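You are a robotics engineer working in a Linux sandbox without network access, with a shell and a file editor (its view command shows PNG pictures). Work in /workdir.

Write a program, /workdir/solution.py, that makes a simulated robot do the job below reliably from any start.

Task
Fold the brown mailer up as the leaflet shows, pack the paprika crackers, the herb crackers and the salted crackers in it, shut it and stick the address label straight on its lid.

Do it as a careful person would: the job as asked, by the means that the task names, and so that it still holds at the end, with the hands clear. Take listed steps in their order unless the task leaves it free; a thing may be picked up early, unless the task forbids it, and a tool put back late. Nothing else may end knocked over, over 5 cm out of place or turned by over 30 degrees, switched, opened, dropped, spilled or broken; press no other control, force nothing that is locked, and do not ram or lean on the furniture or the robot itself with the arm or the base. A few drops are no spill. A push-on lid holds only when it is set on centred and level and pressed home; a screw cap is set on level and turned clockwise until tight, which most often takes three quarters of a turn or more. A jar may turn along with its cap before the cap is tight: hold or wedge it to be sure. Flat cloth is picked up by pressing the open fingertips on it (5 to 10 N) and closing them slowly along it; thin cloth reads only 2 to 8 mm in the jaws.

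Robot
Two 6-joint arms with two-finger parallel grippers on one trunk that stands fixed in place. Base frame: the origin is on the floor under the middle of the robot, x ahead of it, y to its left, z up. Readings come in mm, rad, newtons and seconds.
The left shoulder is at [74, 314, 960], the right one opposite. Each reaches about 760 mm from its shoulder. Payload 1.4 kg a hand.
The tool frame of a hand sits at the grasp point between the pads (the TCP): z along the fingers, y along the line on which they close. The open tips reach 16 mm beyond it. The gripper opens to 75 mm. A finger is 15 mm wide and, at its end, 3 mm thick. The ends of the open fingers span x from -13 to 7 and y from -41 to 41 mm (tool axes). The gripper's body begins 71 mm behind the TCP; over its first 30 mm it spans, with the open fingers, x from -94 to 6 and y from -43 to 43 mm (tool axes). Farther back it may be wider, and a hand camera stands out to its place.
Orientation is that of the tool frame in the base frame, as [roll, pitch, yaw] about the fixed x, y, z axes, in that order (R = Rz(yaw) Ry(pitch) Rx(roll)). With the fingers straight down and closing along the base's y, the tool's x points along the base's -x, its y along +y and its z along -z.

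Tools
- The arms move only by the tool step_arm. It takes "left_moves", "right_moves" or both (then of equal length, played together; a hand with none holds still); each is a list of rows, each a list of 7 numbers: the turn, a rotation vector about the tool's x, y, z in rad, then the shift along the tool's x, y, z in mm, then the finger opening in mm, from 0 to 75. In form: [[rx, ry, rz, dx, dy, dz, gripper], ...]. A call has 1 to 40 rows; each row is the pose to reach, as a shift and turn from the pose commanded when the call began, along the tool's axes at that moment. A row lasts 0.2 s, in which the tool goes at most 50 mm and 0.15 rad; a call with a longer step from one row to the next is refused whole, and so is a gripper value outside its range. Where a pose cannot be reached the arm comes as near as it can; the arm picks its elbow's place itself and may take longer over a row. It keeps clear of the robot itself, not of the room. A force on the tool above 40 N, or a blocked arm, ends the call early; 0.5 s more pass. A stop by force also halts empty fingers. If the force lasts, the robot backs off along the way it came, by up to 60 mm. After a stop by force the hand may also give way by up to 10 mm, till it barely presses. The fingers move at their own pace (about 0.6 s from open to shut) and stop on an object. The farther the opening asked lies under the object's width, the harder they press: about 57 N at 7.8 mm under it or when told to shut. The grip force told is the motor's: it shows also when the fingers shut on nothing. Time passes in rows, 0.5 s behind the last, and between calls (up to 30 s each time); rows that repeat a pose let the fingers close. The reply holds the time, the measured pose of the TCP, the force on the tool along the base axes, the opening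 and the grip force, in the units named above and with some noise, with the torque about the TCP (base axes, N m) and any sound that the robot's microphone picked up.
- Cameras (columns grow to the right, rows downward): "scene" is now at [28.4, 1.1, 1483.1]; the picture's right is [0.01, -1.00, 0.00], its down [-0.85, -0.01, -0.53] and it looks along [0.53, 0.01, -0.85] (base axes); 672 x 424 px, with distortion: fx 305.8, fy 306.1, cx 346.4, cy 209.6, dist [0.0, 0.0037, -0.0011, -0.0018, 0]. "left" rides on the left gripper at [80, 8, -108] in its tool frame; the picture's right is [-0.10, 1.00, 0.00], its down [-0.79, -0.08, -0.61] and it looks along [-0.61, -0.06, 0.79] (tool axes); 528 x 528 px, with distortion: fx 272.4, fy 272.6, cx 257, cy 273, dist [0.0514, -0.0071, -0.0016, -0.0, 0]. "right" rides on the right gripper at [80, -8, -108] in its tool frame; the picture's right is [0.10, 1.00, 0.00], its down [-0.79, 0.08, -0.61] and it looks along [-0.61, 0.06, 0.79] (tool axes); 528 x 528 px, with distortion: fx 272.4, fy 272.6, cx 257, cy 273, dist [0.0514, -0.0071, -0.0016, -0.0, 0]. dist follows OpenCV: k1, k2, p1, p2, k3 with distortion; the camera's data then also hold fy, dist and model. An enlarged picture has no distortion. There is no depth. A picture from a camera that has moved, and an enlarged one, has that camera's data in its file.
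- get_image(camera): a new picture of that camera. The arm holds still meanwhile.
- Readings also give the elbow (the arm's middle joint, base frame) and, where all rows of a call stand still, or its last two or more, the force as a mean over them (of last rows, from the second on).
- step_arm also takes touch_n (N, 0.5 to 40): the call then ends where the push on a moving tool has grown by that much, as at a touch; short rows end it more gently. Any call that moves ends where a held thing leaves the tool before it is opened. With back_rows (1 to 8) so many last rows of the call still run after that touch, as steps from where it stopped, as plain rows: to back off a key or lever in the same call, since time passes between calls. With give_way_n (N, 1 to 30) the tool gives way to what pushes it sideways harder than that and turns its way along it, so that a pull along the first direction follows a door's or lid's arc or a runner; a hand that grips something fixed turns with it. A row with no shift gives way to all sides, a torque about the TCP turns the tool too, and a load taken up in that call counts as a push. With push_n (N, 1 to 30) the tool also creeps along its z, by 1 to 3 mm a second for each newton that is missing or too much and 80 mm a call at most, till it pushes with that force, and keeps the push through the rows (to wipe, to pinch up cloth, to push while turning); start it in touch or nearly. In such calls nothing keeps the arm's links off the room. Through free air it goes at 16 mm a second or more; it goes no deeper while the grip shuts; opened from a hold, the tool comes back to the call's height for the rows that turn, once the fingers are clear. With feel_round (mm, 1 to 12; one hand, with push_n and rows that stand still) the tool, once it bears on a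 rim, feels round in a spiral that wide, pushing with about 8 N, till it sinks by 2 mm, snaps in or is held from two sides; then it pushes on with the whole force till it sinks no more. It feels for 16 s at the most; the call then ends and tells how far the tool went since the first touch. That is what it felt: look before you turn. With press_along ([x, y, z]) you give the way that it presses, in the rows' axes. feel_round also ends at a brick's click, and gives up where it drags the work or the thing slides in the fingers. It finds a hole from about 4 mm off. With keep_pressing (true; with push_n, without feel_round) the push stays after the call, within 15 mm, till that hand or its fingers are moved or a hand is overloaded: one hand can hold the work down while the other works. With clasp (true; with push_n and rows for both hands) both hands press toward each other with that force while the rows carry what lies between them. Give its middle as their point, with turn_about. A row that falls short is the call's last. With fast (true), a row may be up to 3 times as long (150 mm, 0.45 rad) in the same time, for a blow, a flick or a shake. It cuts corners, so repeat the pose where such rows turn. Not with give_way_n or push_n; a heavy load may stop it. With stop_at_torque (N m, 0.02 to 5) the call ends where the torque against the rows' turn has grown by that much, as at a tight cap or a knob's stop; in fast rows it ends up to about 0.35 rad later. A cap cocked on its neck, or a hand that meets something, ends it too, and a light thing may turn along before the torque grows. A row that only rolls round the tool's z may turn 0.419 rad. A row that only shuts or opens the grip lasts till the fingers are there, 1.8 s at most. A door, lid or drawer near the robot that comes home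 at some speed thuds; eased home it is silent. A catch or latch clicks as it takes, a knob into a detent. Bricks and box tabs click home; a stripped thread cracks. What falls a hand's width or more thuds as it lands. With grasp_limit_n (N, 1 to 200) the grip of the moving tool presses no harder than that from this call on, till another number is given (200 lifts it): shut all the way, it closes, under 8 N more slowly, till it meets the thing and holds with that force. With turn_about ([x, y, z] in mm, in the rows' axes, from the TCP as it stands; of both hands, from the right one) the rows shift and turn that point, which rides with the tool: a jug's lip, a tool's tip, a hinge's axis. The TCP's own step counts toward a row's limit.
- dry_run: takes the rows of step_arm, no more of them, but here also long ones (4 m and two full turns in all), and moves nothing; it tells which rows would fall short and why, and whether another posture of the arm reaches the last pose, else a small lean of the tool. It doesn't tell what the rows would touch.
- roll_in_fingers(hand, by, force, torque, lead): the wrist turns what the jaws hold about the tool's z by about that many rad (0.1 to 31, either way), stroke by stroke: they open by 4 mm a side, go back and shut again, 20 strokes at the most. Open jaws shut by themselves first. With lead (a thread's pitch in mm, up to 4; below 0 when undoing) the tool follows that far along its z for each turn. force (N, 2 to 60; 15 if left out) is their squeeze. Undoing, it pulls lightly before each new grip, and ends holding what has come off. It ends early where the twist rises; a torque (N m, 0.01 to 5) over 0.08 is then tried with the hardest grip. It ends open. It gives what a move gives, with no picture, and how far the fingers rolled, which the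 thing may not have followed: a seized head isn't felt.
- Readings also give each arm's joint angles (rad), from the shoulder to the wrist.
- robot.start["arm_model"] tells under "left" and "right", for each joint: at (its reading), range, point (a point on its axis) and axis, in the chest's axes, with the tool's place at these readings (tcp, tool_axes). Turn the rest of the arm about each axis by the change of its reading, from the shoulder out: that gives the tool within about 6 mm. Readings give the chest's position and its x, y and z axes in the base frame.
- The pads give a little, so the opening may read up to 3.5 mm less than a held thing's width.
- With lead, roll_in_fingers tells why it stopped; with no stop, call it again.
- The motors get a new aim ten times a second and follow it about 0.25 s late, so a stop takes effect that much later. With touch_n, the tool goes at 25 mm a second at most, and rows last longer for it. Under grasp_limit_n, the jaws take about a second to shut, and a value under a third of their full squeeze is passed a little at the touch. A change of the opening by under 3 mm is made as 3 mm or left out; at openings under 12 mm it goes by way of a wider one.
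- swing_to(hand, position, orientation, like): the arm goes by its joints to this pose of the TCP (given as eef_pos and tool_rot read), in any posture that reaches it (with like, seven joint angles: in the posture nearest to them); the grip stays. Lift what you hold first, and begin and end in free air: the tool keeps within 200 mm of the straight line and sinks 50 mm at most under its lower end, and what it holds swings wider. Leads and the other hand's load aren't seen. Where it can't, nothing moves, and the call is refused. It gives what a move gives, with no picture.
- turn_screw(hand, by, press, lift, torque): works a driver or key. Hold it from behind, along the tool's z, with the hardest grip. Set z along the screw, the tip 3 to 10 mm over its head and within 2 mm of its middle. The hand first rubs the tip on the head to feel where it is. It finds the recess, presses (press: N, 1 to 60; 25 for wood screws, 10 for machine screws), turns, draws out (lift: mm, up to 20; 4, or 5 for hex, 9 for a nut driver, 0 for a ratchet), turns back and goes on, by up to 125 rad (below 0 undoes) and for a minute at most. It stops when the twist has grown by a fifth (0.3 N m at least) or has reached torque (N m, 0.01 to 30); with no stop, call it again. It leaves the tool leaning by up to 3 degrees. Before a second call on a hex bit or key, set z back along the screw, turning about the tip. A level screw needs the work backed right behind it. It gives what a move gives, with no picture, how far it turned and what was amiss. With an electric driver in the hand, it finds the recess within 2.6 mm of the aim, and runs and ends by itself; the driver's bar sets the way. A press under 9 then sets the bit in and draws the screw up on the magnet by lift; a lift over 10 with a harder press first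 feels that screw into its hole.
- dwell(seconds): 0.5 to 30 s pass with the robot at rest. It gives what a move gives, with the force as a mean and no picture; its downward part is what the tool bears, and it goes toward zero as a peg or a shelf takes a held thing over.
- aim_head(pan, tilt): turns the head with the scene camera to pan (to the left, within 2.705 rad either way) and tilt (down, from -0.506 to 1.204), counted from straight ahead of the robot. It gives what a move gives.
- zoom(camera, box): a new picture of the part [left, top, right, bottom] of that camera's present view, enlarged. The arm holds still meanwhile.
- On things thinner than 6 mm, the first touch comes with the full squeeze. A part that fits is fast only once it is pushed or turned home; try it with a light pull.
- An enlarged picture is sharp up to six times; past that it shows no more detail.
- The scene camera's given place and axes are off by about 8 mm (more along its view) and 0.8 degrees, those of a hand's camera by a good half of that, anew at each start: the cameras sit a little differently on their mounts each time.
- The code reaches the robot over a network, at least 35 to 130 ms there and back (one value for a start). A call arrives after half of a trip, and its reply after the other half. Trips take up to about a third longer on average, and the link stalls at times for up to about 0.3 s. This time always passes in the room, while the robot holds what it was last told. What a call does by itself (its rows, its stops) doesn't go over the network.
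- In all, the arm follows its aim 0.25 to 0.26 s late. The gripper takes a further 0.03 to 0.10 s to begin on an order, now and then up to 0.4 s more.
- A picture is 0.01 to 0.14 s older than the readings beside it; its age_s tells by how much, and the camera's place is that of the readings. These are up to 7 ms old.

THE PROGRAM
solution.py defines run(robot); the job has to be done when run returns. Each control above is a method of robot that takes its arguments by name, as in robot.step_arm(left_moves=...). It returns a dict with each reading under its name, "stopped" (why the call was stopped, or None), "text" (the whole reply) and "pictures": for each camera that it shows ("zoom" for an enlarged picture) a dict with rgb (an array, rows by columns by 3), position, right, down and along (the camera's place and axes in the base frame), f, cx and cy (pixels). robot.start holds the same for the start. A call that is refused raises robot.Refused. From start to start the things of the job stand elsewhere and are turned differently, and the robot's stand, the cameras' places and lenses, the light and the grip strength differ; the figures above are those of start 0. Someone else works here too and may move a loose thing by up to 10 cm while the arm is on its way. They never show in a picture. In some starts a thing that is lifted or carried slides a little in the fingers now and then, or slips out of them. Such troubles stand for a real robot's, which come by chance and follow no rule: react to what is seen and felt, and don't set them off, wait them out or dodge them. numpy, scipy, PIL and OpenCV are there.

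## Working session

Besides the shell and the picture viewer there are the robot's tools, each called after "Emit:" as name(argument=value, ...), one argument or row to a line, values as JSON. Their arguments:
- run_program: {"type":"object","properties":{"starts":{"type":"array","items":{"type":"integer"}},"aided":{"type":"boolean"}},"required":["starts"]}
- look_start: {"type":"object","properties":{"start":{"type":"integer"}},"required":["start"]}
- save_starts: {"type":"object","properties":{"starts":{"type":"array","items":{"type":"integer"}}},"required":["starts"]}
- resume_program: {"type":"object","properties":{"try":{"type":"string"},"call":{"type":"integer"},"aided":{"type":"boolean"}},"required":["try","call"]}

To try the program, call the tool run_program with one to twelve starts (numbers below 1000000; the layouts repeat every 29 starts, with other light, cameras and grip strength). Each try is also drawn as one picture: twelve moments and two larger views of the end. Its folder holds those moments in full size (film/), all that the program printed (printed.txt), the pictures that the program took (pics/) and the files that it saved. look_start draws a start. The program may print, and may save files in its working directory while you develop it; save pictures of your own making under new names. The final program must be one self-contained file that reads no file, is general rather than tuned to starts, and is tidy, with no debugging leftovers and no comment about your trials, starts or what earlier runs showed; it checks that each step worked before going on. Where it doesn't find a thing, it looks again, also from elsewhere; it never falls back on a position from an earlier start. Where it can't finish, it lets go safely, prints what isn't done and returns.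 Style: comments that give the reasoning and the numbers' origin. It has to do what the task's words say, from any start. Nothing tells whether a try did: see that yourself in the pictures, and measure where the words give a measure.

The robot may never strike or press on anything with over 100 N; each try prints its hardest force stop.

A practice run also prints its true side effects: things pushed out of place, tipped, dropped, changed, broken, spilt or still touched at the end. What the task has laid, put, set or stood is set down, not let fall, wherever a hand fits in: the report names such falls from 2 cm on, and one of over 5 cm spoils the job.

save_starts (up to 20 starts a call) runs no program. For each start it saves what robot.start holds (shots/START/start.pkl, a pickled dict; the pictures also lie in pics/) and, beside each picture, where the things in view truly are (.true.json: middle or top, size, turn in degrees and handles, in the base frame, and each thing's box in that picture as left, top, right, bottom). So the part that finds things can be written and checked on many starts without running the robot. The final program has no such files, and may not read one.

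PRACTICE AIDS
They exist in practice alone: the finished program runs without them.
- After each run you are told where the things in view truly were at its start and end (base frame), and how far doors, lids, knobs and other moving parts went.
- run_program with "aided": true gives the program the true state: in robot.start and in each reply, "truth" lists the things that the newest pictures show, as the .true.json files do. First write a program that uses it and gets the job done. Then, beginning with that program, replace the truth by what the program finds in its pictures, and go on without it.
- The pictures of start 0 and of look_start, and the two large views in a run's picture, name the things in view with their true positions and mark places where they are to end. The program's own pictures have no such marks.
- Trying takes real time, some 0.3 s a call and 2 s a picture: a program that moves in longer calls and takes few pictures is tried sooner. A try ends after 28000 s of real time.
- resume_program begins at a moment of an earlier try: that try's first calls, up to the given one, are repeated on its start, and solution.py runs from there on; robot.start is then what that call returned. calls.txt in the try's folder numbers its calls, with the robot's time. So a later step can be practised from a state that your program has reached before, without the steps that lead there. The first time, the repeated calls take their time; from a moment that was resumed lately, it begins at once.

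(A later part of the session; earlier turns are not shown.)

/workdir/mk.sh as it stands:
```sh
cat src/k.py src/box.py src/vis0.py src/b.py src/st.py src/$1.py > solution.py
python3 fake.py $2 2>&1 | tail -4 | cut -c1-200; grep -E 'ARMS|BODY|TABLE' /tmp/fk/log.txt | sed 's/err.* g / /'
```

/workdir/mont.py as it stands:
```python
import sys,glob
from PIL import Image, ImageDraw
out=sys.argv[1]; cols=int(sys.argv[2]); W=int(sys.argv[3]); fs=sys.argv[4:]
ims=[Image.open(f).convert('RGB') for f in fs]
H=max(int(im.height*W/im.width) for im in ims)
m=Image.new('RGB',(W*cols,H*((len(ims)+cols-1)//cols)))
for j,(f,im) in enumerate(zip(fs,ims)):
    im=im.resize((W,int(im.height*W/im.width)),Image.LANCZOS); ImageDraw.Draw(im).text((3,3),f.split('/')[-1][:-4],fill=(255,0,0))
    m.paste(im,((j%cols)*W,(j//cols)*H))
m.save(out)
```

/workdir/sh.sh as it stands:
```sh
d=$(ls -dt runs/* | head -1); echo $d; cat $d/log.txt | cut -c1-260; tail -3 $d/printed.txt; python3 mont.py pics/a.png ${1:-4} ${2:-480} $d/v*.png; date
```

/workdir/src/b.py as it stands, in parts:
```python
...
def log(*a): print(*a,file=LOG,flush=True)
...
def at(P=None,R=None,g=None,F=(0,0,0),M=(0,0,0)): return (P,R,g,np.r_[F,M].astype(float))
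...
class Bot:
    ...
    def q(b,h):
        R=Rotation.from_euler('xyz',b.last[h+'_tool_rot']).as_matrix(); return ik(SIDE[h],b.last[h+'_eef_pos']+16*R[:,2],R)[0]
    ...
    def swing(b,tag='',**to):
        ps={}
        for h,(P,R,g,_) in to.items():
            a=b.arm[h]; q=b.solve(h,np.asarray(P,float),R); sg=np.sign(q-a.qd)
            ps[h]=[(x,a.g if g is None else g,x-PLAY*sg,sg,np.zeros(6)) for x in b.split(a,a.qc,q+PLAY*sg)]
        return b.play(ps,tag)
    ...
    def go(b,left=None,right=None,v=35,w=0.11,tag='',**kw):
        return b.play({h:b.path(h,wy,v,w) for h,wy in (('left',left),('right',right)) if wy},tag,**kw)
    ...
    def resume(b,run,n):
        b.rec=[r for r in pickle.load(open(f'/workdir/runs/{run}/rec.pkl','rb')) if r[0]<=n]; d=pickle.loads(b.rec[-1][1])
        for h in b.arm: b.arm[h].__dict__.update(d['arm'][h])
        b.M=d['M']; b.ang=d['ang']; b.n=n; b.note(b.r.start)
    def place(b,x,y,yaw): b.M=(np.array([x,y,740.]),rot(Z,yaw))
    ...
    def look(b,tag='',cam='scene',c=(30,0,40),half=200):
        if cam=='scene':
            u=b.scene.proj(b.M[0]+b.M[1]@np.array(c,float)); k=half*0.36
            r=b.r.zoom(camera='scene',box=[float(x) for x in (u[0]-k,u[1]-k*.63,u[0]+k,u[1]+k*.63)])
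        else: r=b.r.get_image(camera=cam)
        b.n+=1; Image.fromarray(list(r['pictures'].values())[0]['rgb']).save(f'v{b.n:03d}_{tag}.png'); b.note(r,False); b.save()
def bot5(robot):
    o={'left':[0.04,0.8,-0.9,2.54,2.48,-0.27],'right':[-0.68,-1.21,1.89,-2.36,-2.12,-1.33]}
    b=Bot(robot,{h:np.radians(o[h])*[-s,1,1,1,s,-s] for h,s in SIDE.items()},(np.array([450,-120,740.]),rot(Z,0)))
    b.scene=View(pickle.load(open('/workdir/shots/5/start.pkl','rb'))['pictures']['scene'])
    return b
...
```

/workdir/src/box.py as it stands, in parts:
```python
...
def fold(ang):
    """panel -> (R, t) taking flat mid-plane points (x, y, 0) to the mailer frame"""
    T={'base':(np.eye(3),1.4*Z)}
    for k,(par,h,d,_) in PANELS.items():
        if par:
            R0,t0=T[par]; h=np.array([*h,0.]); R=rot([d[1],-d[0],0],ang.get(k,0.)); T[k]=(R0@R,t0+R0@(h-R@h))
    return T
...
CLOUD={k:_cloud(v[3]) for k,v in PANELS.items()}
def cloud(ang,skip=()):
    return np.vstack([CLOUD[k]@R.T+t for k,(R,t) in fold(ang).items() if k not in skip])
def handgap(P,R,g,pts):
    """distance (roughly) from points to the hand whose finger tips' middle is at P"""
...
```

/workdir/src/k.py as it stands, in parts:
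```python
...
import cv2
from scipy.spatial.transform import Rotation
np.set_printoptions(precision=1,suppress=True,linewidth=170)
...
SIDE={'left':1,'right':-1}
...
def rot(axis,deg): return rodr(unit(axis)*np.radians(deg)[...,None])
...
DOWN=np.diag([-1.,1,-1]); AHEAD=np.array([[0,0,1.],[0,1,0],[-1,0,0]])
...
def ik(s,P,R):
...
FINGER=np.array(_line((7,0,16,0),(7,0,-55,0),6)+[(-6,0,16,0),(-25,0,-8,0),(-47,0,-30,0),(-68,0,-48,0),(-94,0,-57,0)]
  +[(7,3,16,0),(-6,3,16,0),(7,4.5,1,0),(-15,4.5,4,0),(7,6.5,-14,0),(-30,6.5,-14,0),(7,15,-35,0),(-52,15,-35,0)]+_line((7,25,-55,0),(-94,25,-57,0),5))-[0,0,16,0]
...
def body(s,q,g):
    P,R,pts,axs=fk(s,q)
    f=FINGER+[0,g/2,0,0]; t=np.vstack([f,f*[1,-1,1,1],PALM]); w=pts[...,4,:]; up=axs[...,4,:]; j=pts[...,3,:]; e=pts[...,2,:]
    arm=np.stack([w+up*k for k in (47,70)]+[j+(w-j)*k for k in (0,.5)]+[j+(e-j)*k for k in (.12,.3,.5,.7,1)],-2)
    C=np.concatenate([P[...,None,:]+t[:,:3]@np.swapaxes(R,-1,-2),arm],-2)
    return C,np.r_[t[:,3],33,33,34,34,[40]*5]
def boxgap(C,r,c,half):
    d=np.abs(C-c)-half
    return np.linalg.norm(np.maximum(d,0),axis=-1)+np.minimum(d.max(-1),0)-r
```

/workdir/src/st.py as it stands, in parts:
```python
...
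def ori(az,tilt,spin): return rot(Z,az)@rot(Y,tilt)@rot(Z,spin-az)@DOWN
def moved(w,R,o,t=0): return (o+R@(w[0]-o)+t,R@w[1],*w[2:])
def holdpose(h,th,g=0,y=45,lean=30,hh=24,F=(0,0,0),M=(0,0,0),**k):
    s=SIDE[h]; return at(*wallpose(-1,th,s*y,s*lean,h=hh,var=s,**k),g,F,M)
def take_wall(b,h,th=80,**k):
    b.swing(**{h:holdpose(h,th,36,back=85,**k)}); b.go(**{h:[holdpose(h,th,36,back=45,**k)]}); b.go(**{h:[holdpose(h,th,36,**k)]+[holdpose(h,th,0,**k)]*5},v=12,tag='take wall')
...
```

Emit:
resume_program(
  try="030_start5",
  call=40,
  aided=true,
)

```text
start 5: the program ran to its end; ended at 102 s after 22 calls; force stops 0; side effects: none; picture: runs/033_start5/film.png
truly, at the start (base frame, mm): brown mailer middle [450.0, -120.0, 741.0], turned -90.0 degrees; paprika crackers middle [415.0, 313.0, 753.0], turned -174.0 degrees; brown mailer inside top [454.0, -120.0, 743.0], turned -90.0 degrees; herb crackers middle [419.0, 238.0, 753.0], turned 179.0 degrees; salted crackers middle [422.0, 163.0, 753.0], turned -175.0 degrees; address label middle [442.0, -450.0, 815.0], turned -90.0 degrees; brown mailer right front ear middle [366.0, -240.0, 741.0], turned to -0.0 degrees (shut 90.0, open 0.0); brown mailer front wall middle [365.0, -120.0, 741.0], turned to 0.0 degrees (shut 90.0, open 0.0); brown mailer right outer wall middle [450.0, -248.0, 741.0], turned to -0.0 degrees (shut 90.0, open 0.0); brown mailer right wall top middle [450.0, -280.0, 741.0], turned to 0.0 degrees (shut 90.0, open 0.0); brown mailer right inner wall middle [450.0, -312.0, 741.0], turned to 0.0 degrees (shut 90.0, open 0.0); brown mailer left front ear middle [366.0, 0.0, 741.0], turned to -0.0 degrees (shut 90.0, open 0.0); brown mailer right back ear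 middle [534.0, -240.0, 741.0], turned to 0.0 degrees (shut 90.0, open 0.0); brown mailer back wall middle [536.0, -120.0, 741.0], turned to -0.0 degrees (shut 90.0, open 0.0); brown mailer left outer wall middle [450.0, 8.0, 741.0], turned to -0.0 degrees (shut 90.0, open 0.0); brown mailer left wall top middle [450.0, 40.0, 741.0], turned to 0.0 degrees (shut 90.0, open 0.0)
truly, at the end (base frame, mm): brown mailer middle [435.0, -134.0, 741.0], turned -69.0 degrees; paprika crackers middle [415.0, 313.0, 753.0], turned -175.0 degrees; brown mailer inside top [439.0, -133.0, 743.0], turned -69.0 degrees; herb crackers middle [419.0, 238.0, 753.0], turned 178.0 degrees; salted crackers middle [447.0, 159.0, 753.0], turned 176.0 degrees; address label middle [442.0, -450.0, 815.0], turned -90.0 degrees; brown mailer left lid wing middle [484.0, 0.0, 849.0], turned to 0.5 degrees (shut 90.0, open 0.0); brown mailer left back ear middle [453.0, 1.0, 768.0], turned to 1.2 degrees (shut 90.0, open 0.0); brown mailer left inner wall middle [367.0, 45.0, 742.0], turned to 0.0 degrees (shut 90.0, open 0.0); brown mailer left wall top middle [379.0, 15.0, 742.0], turned to -0.1 degrees (shut 90.0, open 0.0); brown mailer left outer wall middle [390.0, -15.0, 742.0], turned to 0.4 degrees (shut 90.0, open 0.0); brown mailer left front ear middle [335.0, -44.0, 769.0], turned to -1.0 degrees (shut 90.0, open 0.0); label feeder middle [485.0, -450.0, 777.0], turned -90.0 degrees; brown mailer lid middle [522.0, -102.0, 849.0], turned to -0.7 degrees (shut 90.0, open 0.0); order tray middle [419.0, 238.0, 746.0], turned -178.0 degrees; brown mailer tuck flap middle [546.0, -92.0, 924.0], turned to -0.0 degrees (shut 90.0, open 0.0)
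truly, parts that move: brown mailer right front ear turns from 90 (shut) to 0 (open) degrees: -0 at the start, -5.1 to -0 on the way, -5.1 at the end; brown mailer front wall turns from 90 (shut) to 0 (open) degrees: 0 at the start, 0 to 86.9 on the way, 79.4 at the end; brown mailer right outer wall turns from 90 (shut) to 0 (open) degrees: -0 at the start, -0 to 2 on the way, 0.8 at the end; brown mailer right wall top turns from 90 (shut) to 0 (open) degrees: 0 at the start, 0 to 0.6 on the way, 0.6 at the end; brown mailer right inner wall turns from 90 (shut) to 0 (open) degrees: 0 at the start, 0 to 0.4 on the way, 0.4 at the end; brown mailer left front ear turns from 90 (shut) to 0 (open) degrees: -0 at the start, -1 to -0 on the way, -1 at the end; brown mailer right back ear turns from 90 (shut) to 0 (open) degrees: 0 at the start, 0 to 1.2 on the way, 1.2 at the end; brown mailer back wall turns from 90 (shut) to 0 (open) degrees: -0 at the start, -0 to 139.2 on the way, 81 at the end
```

```bash
cd /workdir && bash sh.sh 4 400
```

```text
runs/033_start5
        box [2 0 6] yaw 11 tilt 4 bw=4 fw=80 lbe=1 lfe=-1 llw=1 low=1
43 take wall t=71 r err [-3.2 -0.2 -3.3] [-0.1  0.9  0.2] F [-1  0  1] M [ 4 -3 -5] g 2.1
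        box [-4  1  5] yaw 11 tilt 3 bw=4 fw=77 lfe=-1 low=1 rfe=-5
44 moved t=72 r err [-1.3  1.3 -1.6] [0.2 0.7 0.1] F [-2  1  0] M [ 2  2 -5] g 2.1
        box [-3  3  6] yaw 20 tilt 5 fw=76 lbe=1 lfe=-1 low=1 rfe=-5
45 roll t=73 r err [-3.  -1.6 -1.4] [-0.7  0.6  0.2] F [ 0  1 -1] M [-10   1  -3] g 2.1
        box [-7 -7 54] yaw 21 tilt 16 fw=65 lbe=1 lfe=-1 rfe=-5 row=2 rwt=1
48 fork t=79 l err [7.3 2.5 2.4] [-0.3 -0.6  0.8] F [ 4  2 -1] M [ 2  2 10] g 40.0
        box [ -7 -11  54] yaw 20 tilt 16 bw=5 fw=65 lbe=1 rfe=-5 row=2 rwt=1
50 shut t=81 l err [5.3 2.4 2.3] [-0.  -0.2  0.8] F [1 1 1] M [-2 -3 17] g 2.0
        box [ -8 -13  57] yaw 19 tilt 15 bw=6 fw=69 lbe=6 rfe=-5 row=1 rwt=1
51 down t=83 l err [ 1.  -1.4 15.6] [-1.   2.9  0.5] F [1 1 3] M [26 35 12] g 2.1
51 down t=83 r err [-12.   -6.   -6.3] [-1.2  3.2 -1.6] F [-2 -2 -1] M [  9  -3 -12] g 2.1
        box [-13  -9   8] yaw 18 tilt 5 bw=36 fw=87 lbe=7 llw=-2 low=2 rfe=-5 row=1 rwt=1
52 drop wall t=86 r err [-0.4 -0.2  0.8] [-0.5  0.4 -0.2] F [ 0  1 -1] M [-3  1 -6] g 30.2
        box [-11 -10   6] yaw 19 tilt 4 bw=36 fw=80 l=-1 lbe=5 llw=-3 low=1 rfe=-5 row=1
plan 103.28301585870922 [[  5.   5.   5.   5.   0.   0.  -5.  -5.  -5.  -5. -10. -10.]
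 [  0.   0.   0.   0.   8.   8.   0.   0.   0.   0.   0.   0.]]
55 crank75 t=91 l err [-0.1 -4.9 13.5] [-1.3  1.  -0.1] F [2 1 3] M [ 43  29 -12] g 2.1
        box [ -6 -13   2] yaw 20 tilt 0 bw=72 fw=80 l=-1 lbe=5 lfe=-1 llw=-3 low=1
56 crank105 t=92 l err [ 2.1 -9.6 13.2] [-2.6 -1.  -0.8] F [0 0 3] M [ 8 22 -4] g 2.1
        box [ -4 -13   2] yaw 14 tilt 0 bw=105 fw=80 l=-1 lfe=-1 llw=-7 low=1
57 crank135 t=94 l err [-3.5 -8.3  9.1] [-2.1 -0.6 -1.8] F [0 0 2] M [-12  15   8] g 2.1
        box [  5 -16   1] yaw 17 tilt 0 bw=135 fw=80 l=-1 lbe=-3 lfe=-1 llw=-10
58 crank152 t=96 l err [ -0.1 -15.2  27.7] [-5.5 -1.4 -1.6] F [-1  2  7] M [  5  56 -15] g 2.2
        box [ 10 -24  14] yaw 16 tilt 13 bw=139 fw=80 lbe=-5 lfe=-1 llw=-10 low=2
60 back t=99 l err [ 5.2 -6.3 10.6] [-1.7 -1.4 -0.4] F [-2  1  1] M [-25  -2   1] g 2.0
        box [  5 -17   2] yaw 21 tilt 0 bw=81 fw=79 l=-1 lbe=1 lfe=-1
61 off t=102 l err [ 0.6 -4.1  4.3] [-0.6 -0.4 -0.1] F [ 1 -1  0] M [-2  1  1] g 26.0
        box [  5 -17   1] yaw 21 tilt 0 l=-1 lbe=1 lfe=-1
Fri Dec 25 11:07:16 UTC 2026
```

View /workdir/pics/a.png

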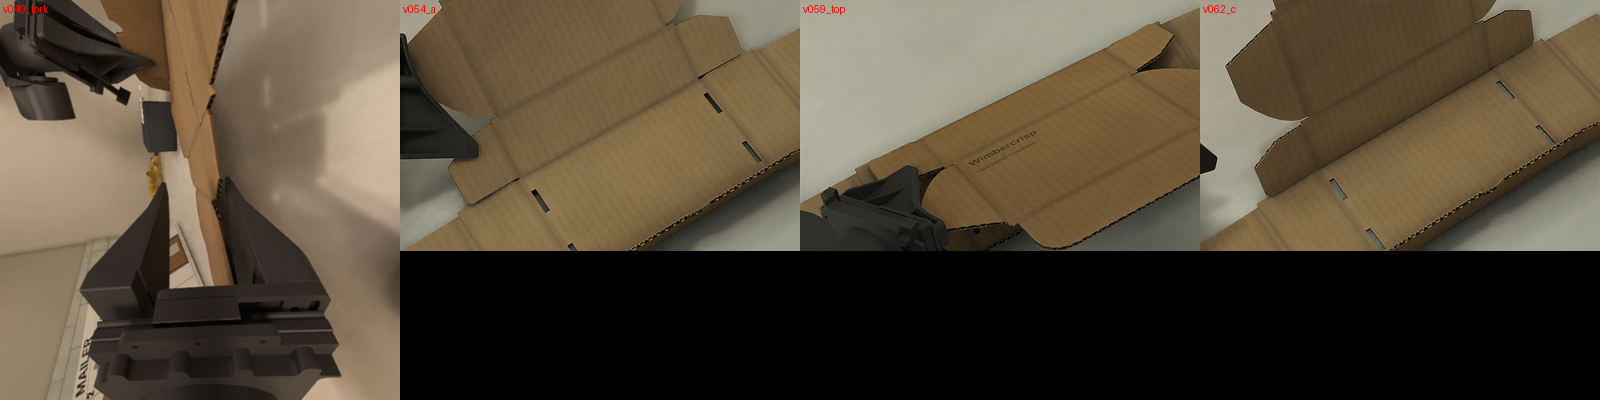

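```bash
cd /workdir && cat s6.py; cat fake.py; cat src/vis0.py | head -60
```

```text
import sys; sys.path.insert(0,'src')
from k import *
import itertools
exec(open('src/box.py').read())
# orientation = yaw . tilt . roll ; tail direction az (0 = +X), tilt from vertical, spin about the tool
def ori(az,tilt,spin): return rot(Z,az)@rot(Y,tilt)@rot(Z,spin-az)@DOWN
def plan(s,tips,clouds,g,C,yaw,G,pref=None,show=True):
    R=ori(G[:,0],G[:,1],G[:,2]); Rz=rot(Z,yaw); cost=[]; cl=[]
    for P,pts in zip(tips,clouds):
        P=P(R) if callable(P) else np.tile(P,(len(G),1)); q,sl=ik(s,P@Rz.T+[*C,740],Rz@R); ok=sl>.1; c=np.full(len(G),-50.)
        B,r=body(s,q[ok],g); low=np.where(np.linalg.norm(B-B[:,:1],axis=-1)>35,B[...,2]-r-743,99).min(-1); bd=boxgap(B,r,[0,0,500],[162,400,360]).min(-1)
        c[ok]=np.minimum(np.minimum(low,bd),handgap(P[ok],R[ok],g,pts)); cl.append(c); cost.append(np.maximum(0,12-c)**2+(0 if pref is None else pref))
    A=np.degrees(np.arccos(np.clip((R.reshape(-1,9)@R.reshape(-1,9).T-1)/2,-1,1))); T=A**2/100+A/10; tot=cost[0]; back=[]
    for c in cost[1:]: t=tot[:,None]+T; back.append(t.argmin(0)); tot=t.min(0)+c
    i=[tot.argmin()]
    for k in back[::-1]: i.append(k[i[-1]])
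    i=i[::-1]; print(C,yaw,int(tot.min()),*['%d/%d/%d:%d'%(*G[j],c[j]) for j,c in zip(i,cl)])
if __name__=='__main__':
  G=np.array([(a,t,sp) for t in (0,20,35,45,55) for a in (range(-180,180,20) if t else [0]) for sp in range(-180,180,20)],float)
  for ear,e in (('lbe',1),('lfe',-1)):
    print(ear); tips=[];cls=[]
    for be in (0,30,60,90,120,145):
        ang=dict(fw=82,bw=82,lbe=79*(e<0),rbe=79,rfe=79); ang[ear]=be; R,t=fold(ang)[ear]
        tips.append(R@[e*(56.5+22),94.8+40,-5]+t); cls.append(np.vstack([cloud(ang,skip=(ear,'base','low','lwt','liw','row','rwt','riw')),(CLOUD[ear]+[0,0,10])@R.T+t]))
    for C,yaw in (((430,-120),0),((430,0),0),((430,120),0),((380,-50),0),((430,120),25),((430,-120),-20)): plan(1,tips,cls,0,C,yaw,G)
import sys,os,pickle,numpy as np,runpy
os.makedirs('/tmp/fk',exist_ok=True); os.chdir('/tmp/fk')
g=runpy.run_path('/workdir/solution.py'); G=g['run'].__globals__
class Fake:
    Refused=Exception
    def __init__(s): s.start=pickle.load(open('/workdir/shots/%s/start.pkl'%(sys.argv[1] if len(sys.argv)>1 else 5),'rb'))
    def __getattr__(s,k): return lambda **kw: dict(s.start,text='',stopped=None,truth=[],pictures=dict(s.start['pictures'],zoom=s.start['pictures']['scene']))
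B=G['Bot']; q0=B.q
B.q=lambda s,h: s.arm[h].qd if hasattr(s.arm[h],'qd') else q0(s,h)
B.look=lambda s,*a,**k: None
g['run'](Fake()); print('plan ok')
def mirror(pts): return [(x,-y) for x,y in pts]
HALF=[(-103.5,0),(-104.9,5.2),(-108.6,9),(-114,10.5),(-114,95.5),(-112,96),(-110.3,123.4),(-96.3,147.7),(-62.8,147.7),(-59.3,144.5),
      (-58,144.5),(-58,157.3),(-53.5,157.3),(-50.8,219.6),(-40.5,219.6),(-38.5,222.5),(-20,222.5),(-18,219.6),(18,219.6),(20,222.5),(38.5,222.5),(40.5,219.6),
      (50.8,219.6),(53.5,157.3),(58,157.3),(58,144.5),(59.3,144.5),(62.8,147.7),(96.3,147.7),(110.3,123.4),(112,96),(117,96),(119.5,99),(123.5,105),(131.3,113.3),(147.8,126.4),(163.5,136.1),(200.3,136.1),(217.2,87.7),
      (223.7,87.7),(223.7,82.2),(254.5,82.2),(262.5,80.6),(269.3,76),(273.9,69.2),(275.5,61),(275.5,0)]
OUTLINE=np.array(HALF+mirror(HALF[-2:0:-1]))
def samples(poly,step):
    P=[];N=[]
    for a,b in zip(poly,np.roll(poly,-1,0)):
        L=np.linalg.norm(b-a)
        if L<7: continue
        n=max(1,int((L-4)/step)); d=(b-a)/L
        for k in range(n): P.append(a+d*(2+(L-4)*(k+.5)/n)); N.append([-d[1],d[0]])
    return np.array(P),np.array(N)
class View:
    def __init__(s,pic):
        s.rgb=pic['rgb']; s.P=np.array(pic['position'],float)
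        s.R=Rotation.from_matrix(np.stack([pic['right'],pic['down'],pic['along']],1)).as_matrix()
        s.f=np.array([pic['f'],pic.get('fy',pic['f'])]); s.c=np.array([pic['cx'],pic['cy']]); s.dist=pic.get('dist')
    def px(s,d):
        z=np.maximum(d[...,2],1e-3); x=d[...,0]/z; y=d[...,1]/z
        if s.dist is not None:
            k1,k2,p1,p2,k3=s.dist; r2=np.minimum(x*x+y*y,3); g=1+k1*r2+k2*r2*r2+k3*r2**3
            x,y=x*g+2*p1*x*y+p2*(r2+2*x*x), y*g+p1*(r2+2*y*y)+2*p2*x*y
        return np.stack([x,y],-1)*s.f+s.c
    def proj(s,X,P=None,R=None):
        return s.px((X-(s.P if P is None else P))@(s.R if R is None else R))
def bil(im,uv):
    sh=uv.shape[:-1]; u=uv.reshape(sh[0],-1,2).astype(np.float32)
    o=cv2.remap(im,u[...,0],u[...,1],cv2.INTER_LINEAR,borderMode=cv2.BORDER_CONSTANT,borderValue=np.nan)
    return o.reshape(sh+im.shape[2:])
```

```bash
cd /workdir && cat >> src/st.py <<'E'
G=np.array([(a,t,sp) for t in (0,20,35,45,55) for a in (range(-180,180,20) if t else [0]) for sp in range(-180,180,20)],float)
RG=ori(*G.T); TURN=np.degrees(np.arccos(np.clip((RG.reshape(-1,9)@RG.reshape(-1,9).T-1)/2,-1,1))); TURN=(TURN**2/100+TURN/10).astype(np.float32)
def clearance(b,h,P,R,g,pts):
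    s=SIDE[h]; q,sl=ik(s,P@b.M[1].T+b.M[0],b.M[1]@R); ok=sl>.1; c=np.full(len(R),-50.)
    B,r=body(s,q[ok],g); low=np.where(np.linalg.norm(B-B[:,:1],axis=-1)>35+g,B[...,2]-r-743,99).min(-1); bd=boxgap(B,r,[0,0,500],[162,400,360]).min(-1)
    o=b.arm['left' if s<0 else 'right']; C,rc=body(o.s,o.qd+o.off,o.g); n=2*len(FINGER); k=np.r_[0,5,10,20,23,len(FINGER)+np.array([0,5,10,20,23]),n:len(r)]
    arms=(np.linalg.norm(B[:,k,None]-C[k],axis=-1)-r[k,None]-rc[k]).min((1,2))-10
    c[ok]=np.min([low,bd,arms,handgap(P[ok],R[ok],g,pts)],0); return c
def route(b,h,stations):
    cl=[clearance(b,h,np.broadcast_to(P(RG) if callable(P) else P,(len(RG),3)),RG,g,pts) for P,g,pts in stations]; cost=[np.maximum(0,12-c)**2 for c in cl]
    tot=cost[0]; back=[]
    for c in cost[1:]: t=tot[:,None]+TURN; back.append(t.argmin(0)); tot=t.min(0)+c
    i=[tot.argmin()]
    for k in back[::-1]: i.append(k[i[-1]])
    i=i[::-1]; log('route',int(tot.min()),*['%d/%d/%d:%d'%(*G[j],c[j]) for j,c in zip(i,cl)])
    return RG[i]
def ear(b,h,e,ang,tops=(148,),hh=18,a=38):
    s=SIDE[h]; name=h[0]+'fb'[e>0]+'e'; flat=('base','low','lwt','liw','row','rwt','riw')
    def tip(be,off=5):
        R,t=fold({**ang,name:be})[name]; return R@[e*(56.5+hh),s*(94.8+a),-off]+t
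    def pts(be):
        A={**ang,name:be}; R,t=fold(A)[name]; return np.vstack([cloud(A,skip=(name,)+flat),(CLOUD[name]+[0,0,10])@R.T+t])
    BE=[0,30,60,90,120,148]; Rs=route(b,h,[(tip(be),0,pts(be)) for be in BE]); sl=Slerp(BE+[200],Rotation.from_matrix(np.r_[Rs,Rs[-1:]]))
    w=lambda be,off=5,back=0: (lambda R:at(tip(be,off)-back*R[:,2],R,0))(sl(be).as_matrix())
    b.swing(**{h:w(0,16,90)}); b.go(**{h:[w(0,16,30),w(0,16)]},v=25,tag='behind')
    b.go(**{h:[w(be) for be in range(0,91,15)]},v=10,tag='90')
    for top in tops:
        b.go(**{h:[w(be) for be in np.linspace(90,top,5)]},v=10,tag='top%d'%top); b.look(name+'%d'%top)
        b.go(**{h:[w(be) for be in np.linspace(top,88,5)]+[w(88,22)]},v=15,tag='back')
    b.go(**{h:[w(88,25,90)]},tag='away')
E
sed -i 's/import Rotation$/import Rotation, Slerp/' src/k.py
cat > src/e10.py <<'E'
def run(robot):
    b=bot5(robot); b.edge=280; b.resume('033_start5',62); b.place(435,-134,21)
    b.swing(left=at([-50,300,200],DOWN,0))
    take_wall(b,'right',hh=30); b.place(425,-120,0); b.go(right=[holdpose('right',85,hh=30)],v=15,tag='moved')
    ang=dict(fw=85,bw=81)
    ear(b,'left',1,ang,tops=(115,135,155)); ang['lbe']=80
    ear(b,'left',-1,ang,tops=(135,160))
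    b.look('c')
E
time bash mk.sh e10; grep route /tmp/fk/log.txt
```

```text
plan ok
route 53 80/45/0:7 80/45/0:9 100/45/20:10 120/55/20:10 120/55/20:10 140/55/20:10
route 23 120/55/-80:11 100/55/-100:10 100/55/-100:10 80/55/-100:11 80/55/-100:9 80/55/-100:10
real	0m3.581s
user	0m3.393s
sys	0m0.333s
```

Emit:
resume_program(
  try="033_start5",
  call=62,
  aided=true,
)

```text
start 5: the program ran to its end; ended at 155 s after 29 calls; force stops 0; side effects: mailer front is still touched; picture: runs/034_start5/film.png
truly, at the start (base frame, mm): brown mailer middle [450.0, -120.0, 741.0], turned -90.0 degrees; paprika crackers middle [415.0, 313.0, 753.0], turned -174.0 degrees; brown mailer inside top [454.0, -120.0, 743.0], turned -90.0 degrees; herb crackers middle [419.0, 238.0, 753.0], turned 179.0 degrees; salted crackers middle [422.0, 163.0, 753.0], turned -175.0 degrees; address label middle [442.0, -450.0, 815.0], turned -90.0 degrees; brown mailer right front ear middle [366.0, -240.0, 741.0], turned to -0.0 degrees (shut 90.0, open 0.0); brown mailer front wall middle [365.0, -120.0, 741.0], turned to 0.0 degrees (shut 90.0, open 0.0); brown mailer right outer wall middle [450.0, -248.0, 741.0], turned to -0.0 degrees (shut 90.0, open 0.0); brown mailer right wall top middle [450.0, -280.0, 741.0], turned to 0.0 degrees (shut 90.0, open 0.0); brown mailer right inner wall middle [450.0, -312.0, 741.0], turned to 0.0 degrees (shut 90.0, open 0.0); brown mailer left front ear middle [366.0, 0.0, 741.0], turned to -0.0 degrees (shut 90.0, open 0.0); brown mailer right back ear middle [534.0, -240.0, 741.0], turned to 0.0 degrees (shut 90.0, open 0.0); brown mailer back wall middle [536.0, -120.0, 741.0], turned to -0.0 degrees (shut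 90.0, open 0.0); brown mailer left outer wall middle [450.0, 8.0, 741.0], turned to -0.0 degrees (shut 90.0, open 0.0); brown mailer left wall top middle [450.0, 40.0, 741.0], turned to 0.0 degrees (shut 90.0, open 0.0)
truly, at the end (base frame, mm): brown mailer middle [426.0, -123.0, 743.0], turned -91.0 degrees; paprika crackers middle [415.0, 313.0, 753.0], turned -175.0 degrees; brown mailer inside top [430.0, -123.0, 745.0], turned -91.0 degrees; herb crackers middle [419.0, 238.0, 753.0], turned 178.0 degrees; salted crackers middle [465.0, 153.0, 753.0], turned 175.0 degrees; address label middle [442.0, -450.0, 815.0], turned -90.0 degrees; brown mailer front wall middle [367.0, -122.0, 772.0], turned to 84.1 degrees (shut 90.0, open 0.0); brown mailer right front ear middle [363.0, -242.0, 773.0], turned to -5.0 degrees (shut 90.0, open 0.0); brown mailer left inner wall middle [429.0, 68.0, 742.0], turned to 0.0 degrees (shut 90.0, open 0.0); brown mailer left wall top middle [428.0, 36.0, 742.0], turned to -0.0 degrees (shut 90.0, open 0.0); brown mailer right outer wall middle [425.0, -251.0, 745.0], turned to 0.2 degrees (shut 90.0, open 0.0); brown mailer left outer wall middle [428.0, 4.0, 742.0], turned to 1.0 degrees (shut 90.0, open 0.0); brown mailer left front ear middle [393.0, -22.0, 772.0], turned to 77.5 degrees (shut 90.0, open 0.0); brown mailer right wall top middle [424.0, -283.0, 746.0], turned to 0.6 degrees (shut 90.0, open 0.0); brown mailer left back ear middle [476.0, -24.0, 777.0], turned to 79.0 degrees (shut 90.0, open 0.0); brown mailer back wall middle [497.0, -124.0, 769.0], turned to 61.9 degrees (shut 90.0, open 0.0)
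truly, parts that move: brown mailer right front ear turns from 90 (shut) to 0 (open) degrees: -0 at the start, -5.1 to -0 on the way, -5 at the end; brown mailer front wall turns from 90 (shut) to 0 (open) degrees: 0 at the start, 0 to 86.9 on the way, 84.1 at the end; brown mailer right outer wall turns from 90 (shut) to 0 (open) degrees: -0 at the start, -0 to 2 on the way, 0.2 at the end; brown mailer right wall top turns from 90 (shut) to 0 (open) degrees: 0 at the start, 0 to 0.6 on the way, 0.6 at the end; brown mailer right inner wall turns from 90 (shut) to 0 (open) degrees: 0 at the start, 0 to 0.4 on the way, 0.4 at the end; brown mailer left front ear turns from 90 (shut) to 0 (open) degrees: -0 at the start, -1 to 148.9 on the way, 77.5 at the end; brown mailer right back ear turns from 90 (shut) to 0 (open) degrees: 0 at the start, -1 to 1.2 on the way, -1 at the end; brown mailer back wall turns from 90 (shut) to 0 (open) degrees: -0 at the start, -0 to 139.2 on the way, 61.9 at the end
```

```bash
cd /workdir && bash sh.sh 3 500
```

```text
runs/034_start5
        box [  5 -17   1] yaw 21 tilt 0 l=-1 lbe=1 lfe=-1
66 take wall t=112 r err [-2.3  0.  -3.2] [ 0.2  0.7 -0.2] F [2 0 2] M [ 5 -2 -7] g 2.3
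        box [-2  1  1] yaw 21 tilt 0 bw=71 fw=80 l=-1 lfe=-1 rbe=-1 rfe=-5 rlw=1 rwt=1
67 moved t=113 r err [-0.  -0.8  0.4] [ 0.2 -0.1  0.2] F [1 0 0] M [-6 -4  5] g 2.3
        box [1 1 3] yaw 0 tilt 2 bw=70 fw=82 l=-1 lfe=-1 rbe=-1 rfe=-5 rlw=1 rwt=1
route 53 80/45/0:7 80/45/0:9 100/45/20:10 120/55/20:10 120/55/20:10 140/55/20:10
69 behind t=118 l err [ 2.2 -3.8  2.5] [-0.7 -0.4  0.1] F [0 0 0] M [-4  0  2] g 0.0
        box [1 1 3] yaw 0 tilt 2 bw=70 fw=82 lbe=1 rfe=-5 rwt=1
70 90 t=121 l err [ 2.9  3.6 -1.4] [ 0.7 -0.1  0.7] F [ 1  1 -1] M [ 3 -2  0] g 0.0
        box [-9 -1  2] yaw 0 tilt 0 bw=74 fw=86 lbe=87 lfe=-1 rfe=-5
71 top115 t=123 l err [1.1 0.3 1.7] [-0.1 -0.1 -0. ] F [-2  1  0] M [-1  1  0] g 0.0
        box [-6 -1  2] yaw 0 tilt 0 bw=68 fw=85 lbe=116 lfe=-1 rfe=-5
73 back t=125 l err [ 2.  -0.7  2.4] [-0.2 -0.6  0.3] F [ 1  0 -1] M [0 2 6] g 0.0
        box [-5 -1  2] yaw 0 tilt 0 fw=85 lbe=71 lfe=-1 rfe=-5 rwt=1
74 top135 t=127 l err [-1.8  0.8 -2.5] [ 0.3  0.5 -0.2] F [1 0 0] M [ 2  3 -1] g 0.0
        box [-4 -1  2] yaw 0 tilt 1 bw=64 fw=85 lbe=133 lfe=-1 rfe=-5
76 back t=130 l err [ 1.1 -2.6  2.4] [-0.3 -0.5 -0. ] F [ 0 -1 -2] M [0 1 3] g 0.0
        box [-4 -1  2] yaw 0 tilt 1 fw=84 lbe=75 lfe=-1 rfe=-5 rwt=1
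77 top155 t=132 l err [-1.8  0.  -0.8] [ 0.2  0.4 -0.1] F [-1  1  0] M [-2  0  1] g 0.0
        box [-2 -1  3] yaw 0 tilt 1 bw=61 fw=84 l=-1 lbe=150 lfe=-1 rfe=-5
79 back t=135 l err [ 2.4 -1.5  3.3] [-0.2 -0.5 -0.2] F [ 0 -2  0] M [-1 -1 -1] g 0.0
        box [-2 -1  3] yaw 0 tilt 1 fw=84 lbe=79 lfe=-1 rfe=-5 rwt=1
80 away t=136 l err [ 1.9 -3.3  2.4] [-0.4 -0.6  0.1] F [ 0 -1 -1] M [-2 -4  5] g 0.0
        box [-2 -1  3] yaw 0 tilt 1 bw=61 fw=84 lbe=79 lfe=-1 rfe=-5 rwt=1
route 23 120/55/-80:11 100/55/-100:10 100/55/-100:10 80/55/-100:11 80/55/-100:9 80/55/-100:10
82 behind t=142 l err [ 2.1 -1.7  2.3] [-0.3 -0.8 -0.1] F [-1  1  2] M [ 5  0 -1] g 0.0
        box [-2 -1  3] yaw 0 tilt 1 bw=61 fw=84 lbe=79 lfe=-1 rfe=-5 rwt=1
83 90 t=145 l err [0.8 2.6 0. ] [ 0.5 -0.   0.5] F [-3  1  0] M [ 1 -2  2] g 0.0
        box [ 6 -5  3] yaw -1 tilt 1 bw=62 fw=83 lbe=79 lfe=84 low=1 rfe=-5 rwt=1
84 top135 t=147 l err [4.2 1.5 1.3] [-0.  -0.9  0.7] F [0 2 0] M [0 1 0] g 0.0
        box [ 3 -4  3] yaw -1 tilt 1 bw=62 fw=84 lbe=79 lfe=128 low=1 rfe=-5 rwt=1
86 back t=149 l err [ 1.8 -2.   2.4] [-0.3 -0.6  0.1] F [ 1 -1 -1] M [ 4 -1  2] g 0.0
        box [ 3 -4  3] yaw -1 tilt 1 bw=62 fw=84 lbe=79 lfe=68 low=1 rfe=-5 rwt=1
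87 top160 t=152 l err [4.8 1.6 1. ] [ 0.2 -0.7  0.3] F [2 1 0] M [ 0  1 -2] g 0.0
        box [ 2 -4  3] yaw -1 tilt 1 bw=62 fw=84 lbe=79 lfe=149 low=1 rfe=-5 rwt=1
89 back t=154 l err [ 1.7 -2.   2.5] [-0.1 -0.5  0.2] F [0 0 0] M [2 2 2] g 0.0
        box [ 1 -3  3] yaw -1 tilt 1 bw=62 fw=84 lbe=79 lfe=78 low=1 rfe=-5 rwt=1
90 away t=155 l err [1.8 0.4 2.1] [-0.3 -0.4 -0.1] F [ 0  0 -1] M [ 0 -5  3] g 0.0
        box [ 1 -3  3] yaw -1 tilt 1 bw=62 fw=84 lbe=79 lfe=78 low=1 rfe=-5 rwt=1
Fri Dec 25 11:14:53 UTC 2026
```

View /workdir/pics/a.png

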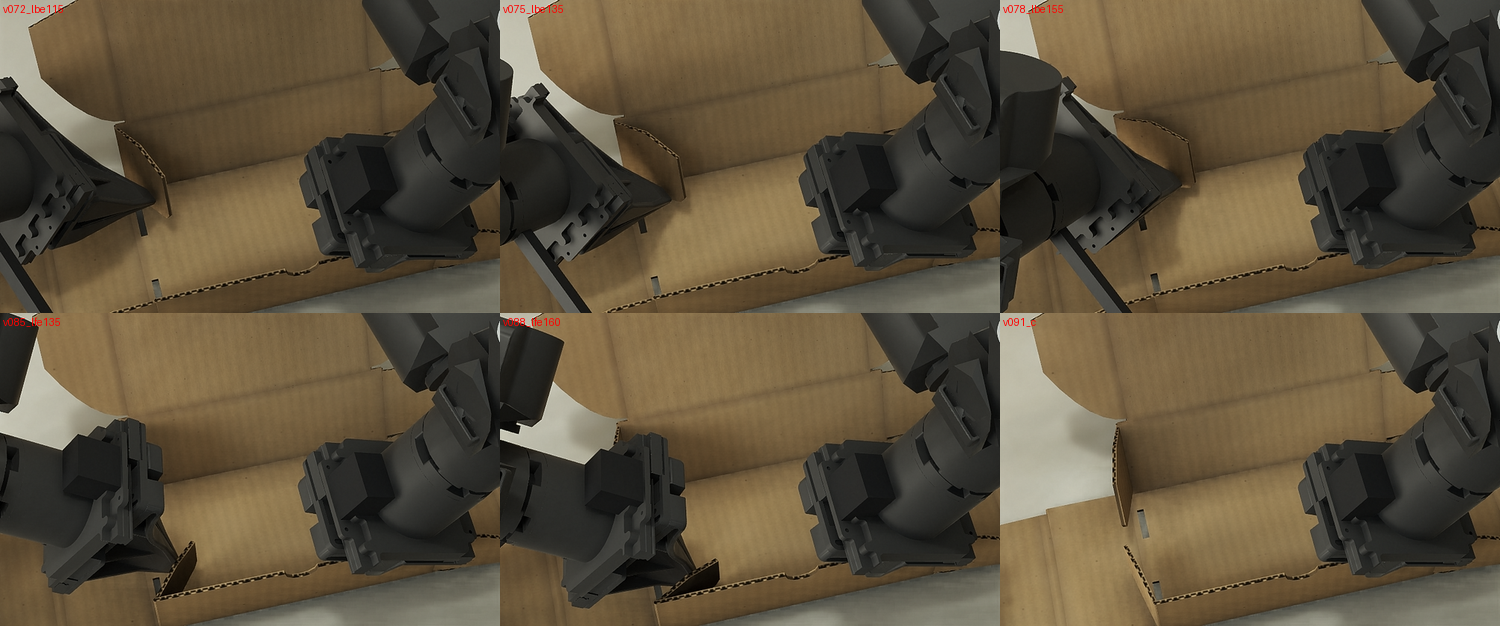

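```bash
cd /workdir && cat >> src/st.py <<'E'
def side(b,h,o,ang,roll=9,x0=0,press=3):
    s=SIDE[h]; T=lambda tilt,back=15: rot(X,-s*tilt)@rot(Y,-back)@DOWN; P=lambda y,z: np.array([x0,s*y,z])
    H=lambda **k: holdpose(o,85,hh=30,**k)
    b.go(**{o:[moved(H(),rot(X,s*roll),np.array([0,-s*130,0]))]},tag='roll')
    R=T(48); b.swing(**{h:at(P(250,110),R,0)}); b.go(**{h:[at(P(240,50)),at(P(200,14))]},v=20,tag='under'); b.look('under')
    def arc(c,r,a,off=5):
        a=np.radians(a); return P(c[0]+r*np.cos(a)+off*np.sin(a),c[1]+r*np.sin(a)-off*np.cos(a))
    b.go(**{h:[at(arc((98.2,1.4),102,a)) for a in (15,25,35)],o:[H(),H(F=[0,0,-press])]},v=20,tag='35')
    b.go(**{h:[at(arc((98.2,1.4),102,a)) for a in (45,60,75,90)]},v=15,tag='90'); b.look('90')
    b.go(**{h:[at(arc((96,60),45,90+a),T(48-a*.5),F=-1.5*P(np.cos(np.radians(a)),np.sin(np.radians(a)))*[0,1,1]) for a in (15,30,45)]},v=10,tag='45'); b.look('45')
    b.go(**{h:[at(arc((96,60),45,90+a),T(48-a*.5),F=-1.5*P(np.cos(np.radians(a)),np.sin(np.radians(a)))*[0,1,1]) for a in (60,75,96)]},v=10,tag='flat'); b.look('flat')
    J=lambda y,z,out=103,F=(0,0,-1): at(P((y+out)/2,z),T(0),out-y,F)
    b.go(**{h:[J(54,58,54+g) for g in (10,20,30,40,50)]},v=6,tag='open')
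    b.go(**{h:[J(56,48),J(60,38),J(65,30)]},v=5,tag='down'); b.look('down')
    b.go(**{h:[J(y,30,102) for y in (69,73,77,81,85)]},v=5,tag='close'); b.look('close')
    b.go(**{h:[at(P(95,30),g=0)]*5},tag='squeeze'); b.look('squeeze')
    b.go(**{h:[at(g=35)]*3+[at(P(95,110))]},tag='off'); b.look('off')
E
cat > src/e11.py <<'E'
def run(robot):
    b=bot5(robot); b.edge=280; b.resume('034_start5',91)
    side(b,'left','right',{})
E
time bash mk.sh e11
```

```text
plan ok
real	0m1.584s
user	0m1.440s
sys	0m0.207s
```

Emit:
resume_program(
  try="034_start5",
  call=91,
  aided=true,
)

```text
start 5: the program ran to its end; ended at 180 s after 20 calls; force stops 0; side effects: mailer front is still touched; mailer left inner is still touched; picture: runs/035_start5/film.png
truly, at the start (base frame, mm): brown mailer middle [450.0, -120.0, 741.0], turned -90.0 degrees; paprika crackers middle [415.0, 313.0, 753.0], turned -174.0 degrees; brown mailer inside top [454.0, -120.0, 743.0], turned -90.0 degrees; herb crackers middle [419.0, 238.0, 753.0], turned 179.0 degrees; salted crackers middle [422.0, 163.0, 753.0], turned -175.0 degrees; address label middle [442.0, -450.0, 815.0], turned -90.0 degrees; brown mailer right front ear middle [366.0, -240.0, 741.0], turned to -0.0 degrees (shut 90.0, open 0.0); brown mailer front wall middle [365.0, -120.0, 741.0], turned to 0.0 degrees (shut 90.0, open 0.0); brown mailer right outer wall middle [450.0, -248.0, 741.0], turned to -0.0 degrees (shut 90.0, open 0.0); brown mailer right wall top middle [450.0, -280.0, 741.0], turned to 0.0 degrees (shut 90.0, open 0.0); brown mailer right inner wall middle [450.0, -312.0, 741.0], turned to 0.0 degrees (shut 90.0, open 0.0); brown mailer left front ear middle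 [366.0, 0.0, 741.0], turned to -0.0 degrees (shut 90.0, open 0.0); brown mailer right back ear middle [534.0, -240.0, 741.0], turned to 0.0 degrees (shut 90.0, open 0.0); brown mailer back wall middle [536.0, -120.0, 741.0], turned to -0.0 degrees (shut 90.0, open 0.0); brown mailer left outer wall middle [450.0, 8.0, 741.0], turned to -0.0 degrees (shut 90.0, open 0.0); brown mailer left wall top middle [450.0, 40.0, 741.0], turned to 0.0 degrees (shut 90.0, open 0.0)
truly, at the end (base frame, mm): brown mailer middle [424.0, -118.0, 742.0], turned -90.0 degrees; brown mailer inside top [428.0, -118.0, 743.0], turned -90.0 degrees; salted crackers middle [465.0, 153.0, 753.0], turned 175.0 degrees; address label middle [442.0, -450.0, 815.0], turned -90.0 degrees; brown mailer left inner wall middle [424.0, -47.0, 801.0], turned to 50.2 degrees (shut 90.0, open 0.0); brown mailer left wall top middle [424.0, -16.0, 802.0], turned to 51.6 degrees (shut 90.0, open 0.0); brown mailer front wall middle [365.0, -118.0, 770.0], turned to 84.9 degrees (shut 90.0, open 0.0); brown mailer right front ear middle [363.0, -238.0, 769.0], turned to -5.0 degrees (shut 90.0, open 0.0); brown mailer left outer wall middle [424.0, -17.0, 771.0], turned to 83.8 degrees (shut 90.0, open 0.0); brown mailer left back ear middle [470.0, -22.0, 777.0], turned to 86.3 degrees (shut 90.0, open 0.0); brown mailer left front ear middle [389.0, -23.0, 771.0], turned to 88.5 degrees (shut 90.0, open 0.0); brown mailer back wall middle [493.0, -118.0, 768.0], turned to 63.4 degrees (shut 90.0, open 0.0); brown mailer right outer wall middle [424.0, -246.0, 742.0], turned to 0.8 degrees (shut 90.0, open 0.0); brown mailer lid middle [531.0, -118.0, 842.0], turned to -0.6 degrees (shut 90.0, open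 0.0); brown mailer left lid wing middle [531.0, -10.0, 843.0], turned to 0.5 degrees (shut 90.0, open 0.0); brown mailer right wall top middle [424.0, -278.0, 743.0], turned to 1.2 degrees (shut 90.0, open 0.0)
truly, parts that move: brown mailer right front ear turns from 90 (shut) to 0 (open) degrees: -0 at the start, -5.1 to -0 on the way, -5 at the end; brown mailer front wall turns from 90 (shut) to 0 (open) degrees: 0 at the start, 0 to 86 on the way, 84.9 at the end; brown mailer right outer wall turns from 90 (shut) to 0 (open) degrees: -0 at the start, -0 to 2.3 on the way, 0.8 at the end; brown mailer right wall top turns from 90 (shut) to 0 (open) degrees: 0 at the start, 0 to 3.2 on the way, 1.2 at the end; brown mailer right inner wall turns from 90 (shut) to 0 (open) degrees: 0 at the start, 0 to 2.6 on the way, 2.6 at the end; brown mailer left front ear turns from 90 (shut) to 0 (open) degrees: -0 at the start, -1 to 148.9 on the way, 88.5 at the end; brown mailer right back ear turns from 90 (shut) to 0 (open) degrees: 0 at the start, -1 to 0 on the way, -1 at the end; brown mailer back wall turns from 90 (shut) to 0 (open) degrees: -0 at the start, -0 to 73.7 on the way, 63.4 at the end
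```

```bash
cd /workdir && bash sh.sh 4 480
```

```text
runs/035_start5
        box [ 1 -3  3] yaw -1 tilt 1 bw=62 fw=84 lbe=79 lfe=78 low=1 rfe=-5 rwt=1
92 roll t=156 r err [-1.9 -2.8 -1.6] [-0.8  0.1  0.2] F [0 0 0] M [-13  -3  -1] g 2.3
        box [-2 -2 23] yaw 1 tilt 8 bw=62 fw=83 lbe=79 lfe=78 low=1 rfe=-5 row=2 rwt=3
94 under t=162 l err [ 4.7 -1.9  3.8] [-0.4 -0.7  0.1] F [1 0 1] M [ 0  2 -5] g 0.0
        box [-2 -2 22] yaw 1 tilt 8 bw=62 fw=83 lbe=79 lfe=78 low=1 rfe=-5 row=2 rwt=3
96 35 t=163 l err [ 1.7  1.2 -1.3] [ 0.3 -0.4  0.4] F [ 0  1 -2] M [-1 -4 -6] g 0.0
96 35 t=163 r err [-3.6 -1.6 -2.9] [-0.3  1.1 -0.3] F [0 0 1] M [26 -4 -3] g 2.3
        box [-3  0  2] yaw 0 tilt 0 fw=85 lbe=79 lfe=78 liw=7 low=30 lwt=8 rfe=-5 row=1 rwt=1
97 90 t=165 l err [0.8 1.5 1.1] [-0.  -0.3  0.3] F [-1  2  0] M [ 1 -4 -4] g 0.0
        box [-3  0  2] yaw 0 tilt 0 fw=85 lbe=87 lfe=89 liw=6 low=85 lwt=7 rfe=-5 row=1 rwt=1
99 45 t=167 l err [1.3 0.4 2.5] [-0.1 -0.3  0.1] F [-1  2  2] M [-3  1  0] g 0.0
        box [-3  0  2] yaw 0 tilt 0 fw=85 lbe=93 lfe=90 liw=14 low=90 lwt=30 rfe=-5 row=1 rwt=1
101 flat t=169 l err [-0.3  2.   9.2] [ 0.3 -0.4 -0.1] F [-2  4  4] M [-4  0 -1] g 0.0
        box [-3  0  2] yaw 0 tilt 0 bw=62 fw=85 l=-1 lbe=99 lfe=90 liw=26 low=90 lwt=57 rfe=-5 row=1
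103 open t=172 l err [  2.8 -10.4  12.5] [-2.3 -1.  -0.1] F [ 1 -1  3] M [6 7 0] g 49.7
        box [-3  0  2] yaw 0 tilt 0 bw=63 fw=85 lbe=76 lfe=86 liw=39 low=64 lwt=63 rfe=-5 row=1
104 down t=174 l err [  2.5 -16.7  34.9] [-3.3 -1.6 -0.6] F [-2 -1 12] M [29  6  6] g 37.4
        box [-3  0  2] yaw 0 tilt 0 bw=62 fw=85 lbe=87 lfe=87 liw=55 low=72 lwt=50 rfe=-5 row=1
106 close t=176 l err [  3.4 -26.7  33.5] [-5.1 -2.  -1. ] F [-1 -2 10] M [9 3 2] g 16.9
        box [-2  1  2] yaw 0 tilt 0 bw=62 fw=85 lbe=106 lfe=88 liw=51 low=82 lwt=50 rfe=-5 row=1
108 squeeze t=178 l err [  3.9 -24.6  31.4] [-5.4 -1.7 -0.9] F [-1 -3  6] M [2 4 0] g 0.0
        box [-2  1  2] yaw 0 tilt 0 bw=64 fw=85 lbe=113 lfe=89 liw=50 low=87 lwt=50 rfe=-5 row=1
110 off t=179 l err [  4.  -37.4 -43.5] [-7.9 -2.1 -1.5] F [-1 -1  1] M [0 2 1] g 34.8 left hand out of reach, approached as far as the arm can: row 1 (row 1: the arm can't take that pose from this posture; short by 0.0 mm and 0.087 rad)
        box [-1  2  2] yaw 0 tilt 0 bw=63 fw=85 l=-1 lbe=86 lfe=88 liw=50 low=84 lwt=52 rfe=-5 row=1
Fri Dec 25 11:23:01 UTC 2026
```

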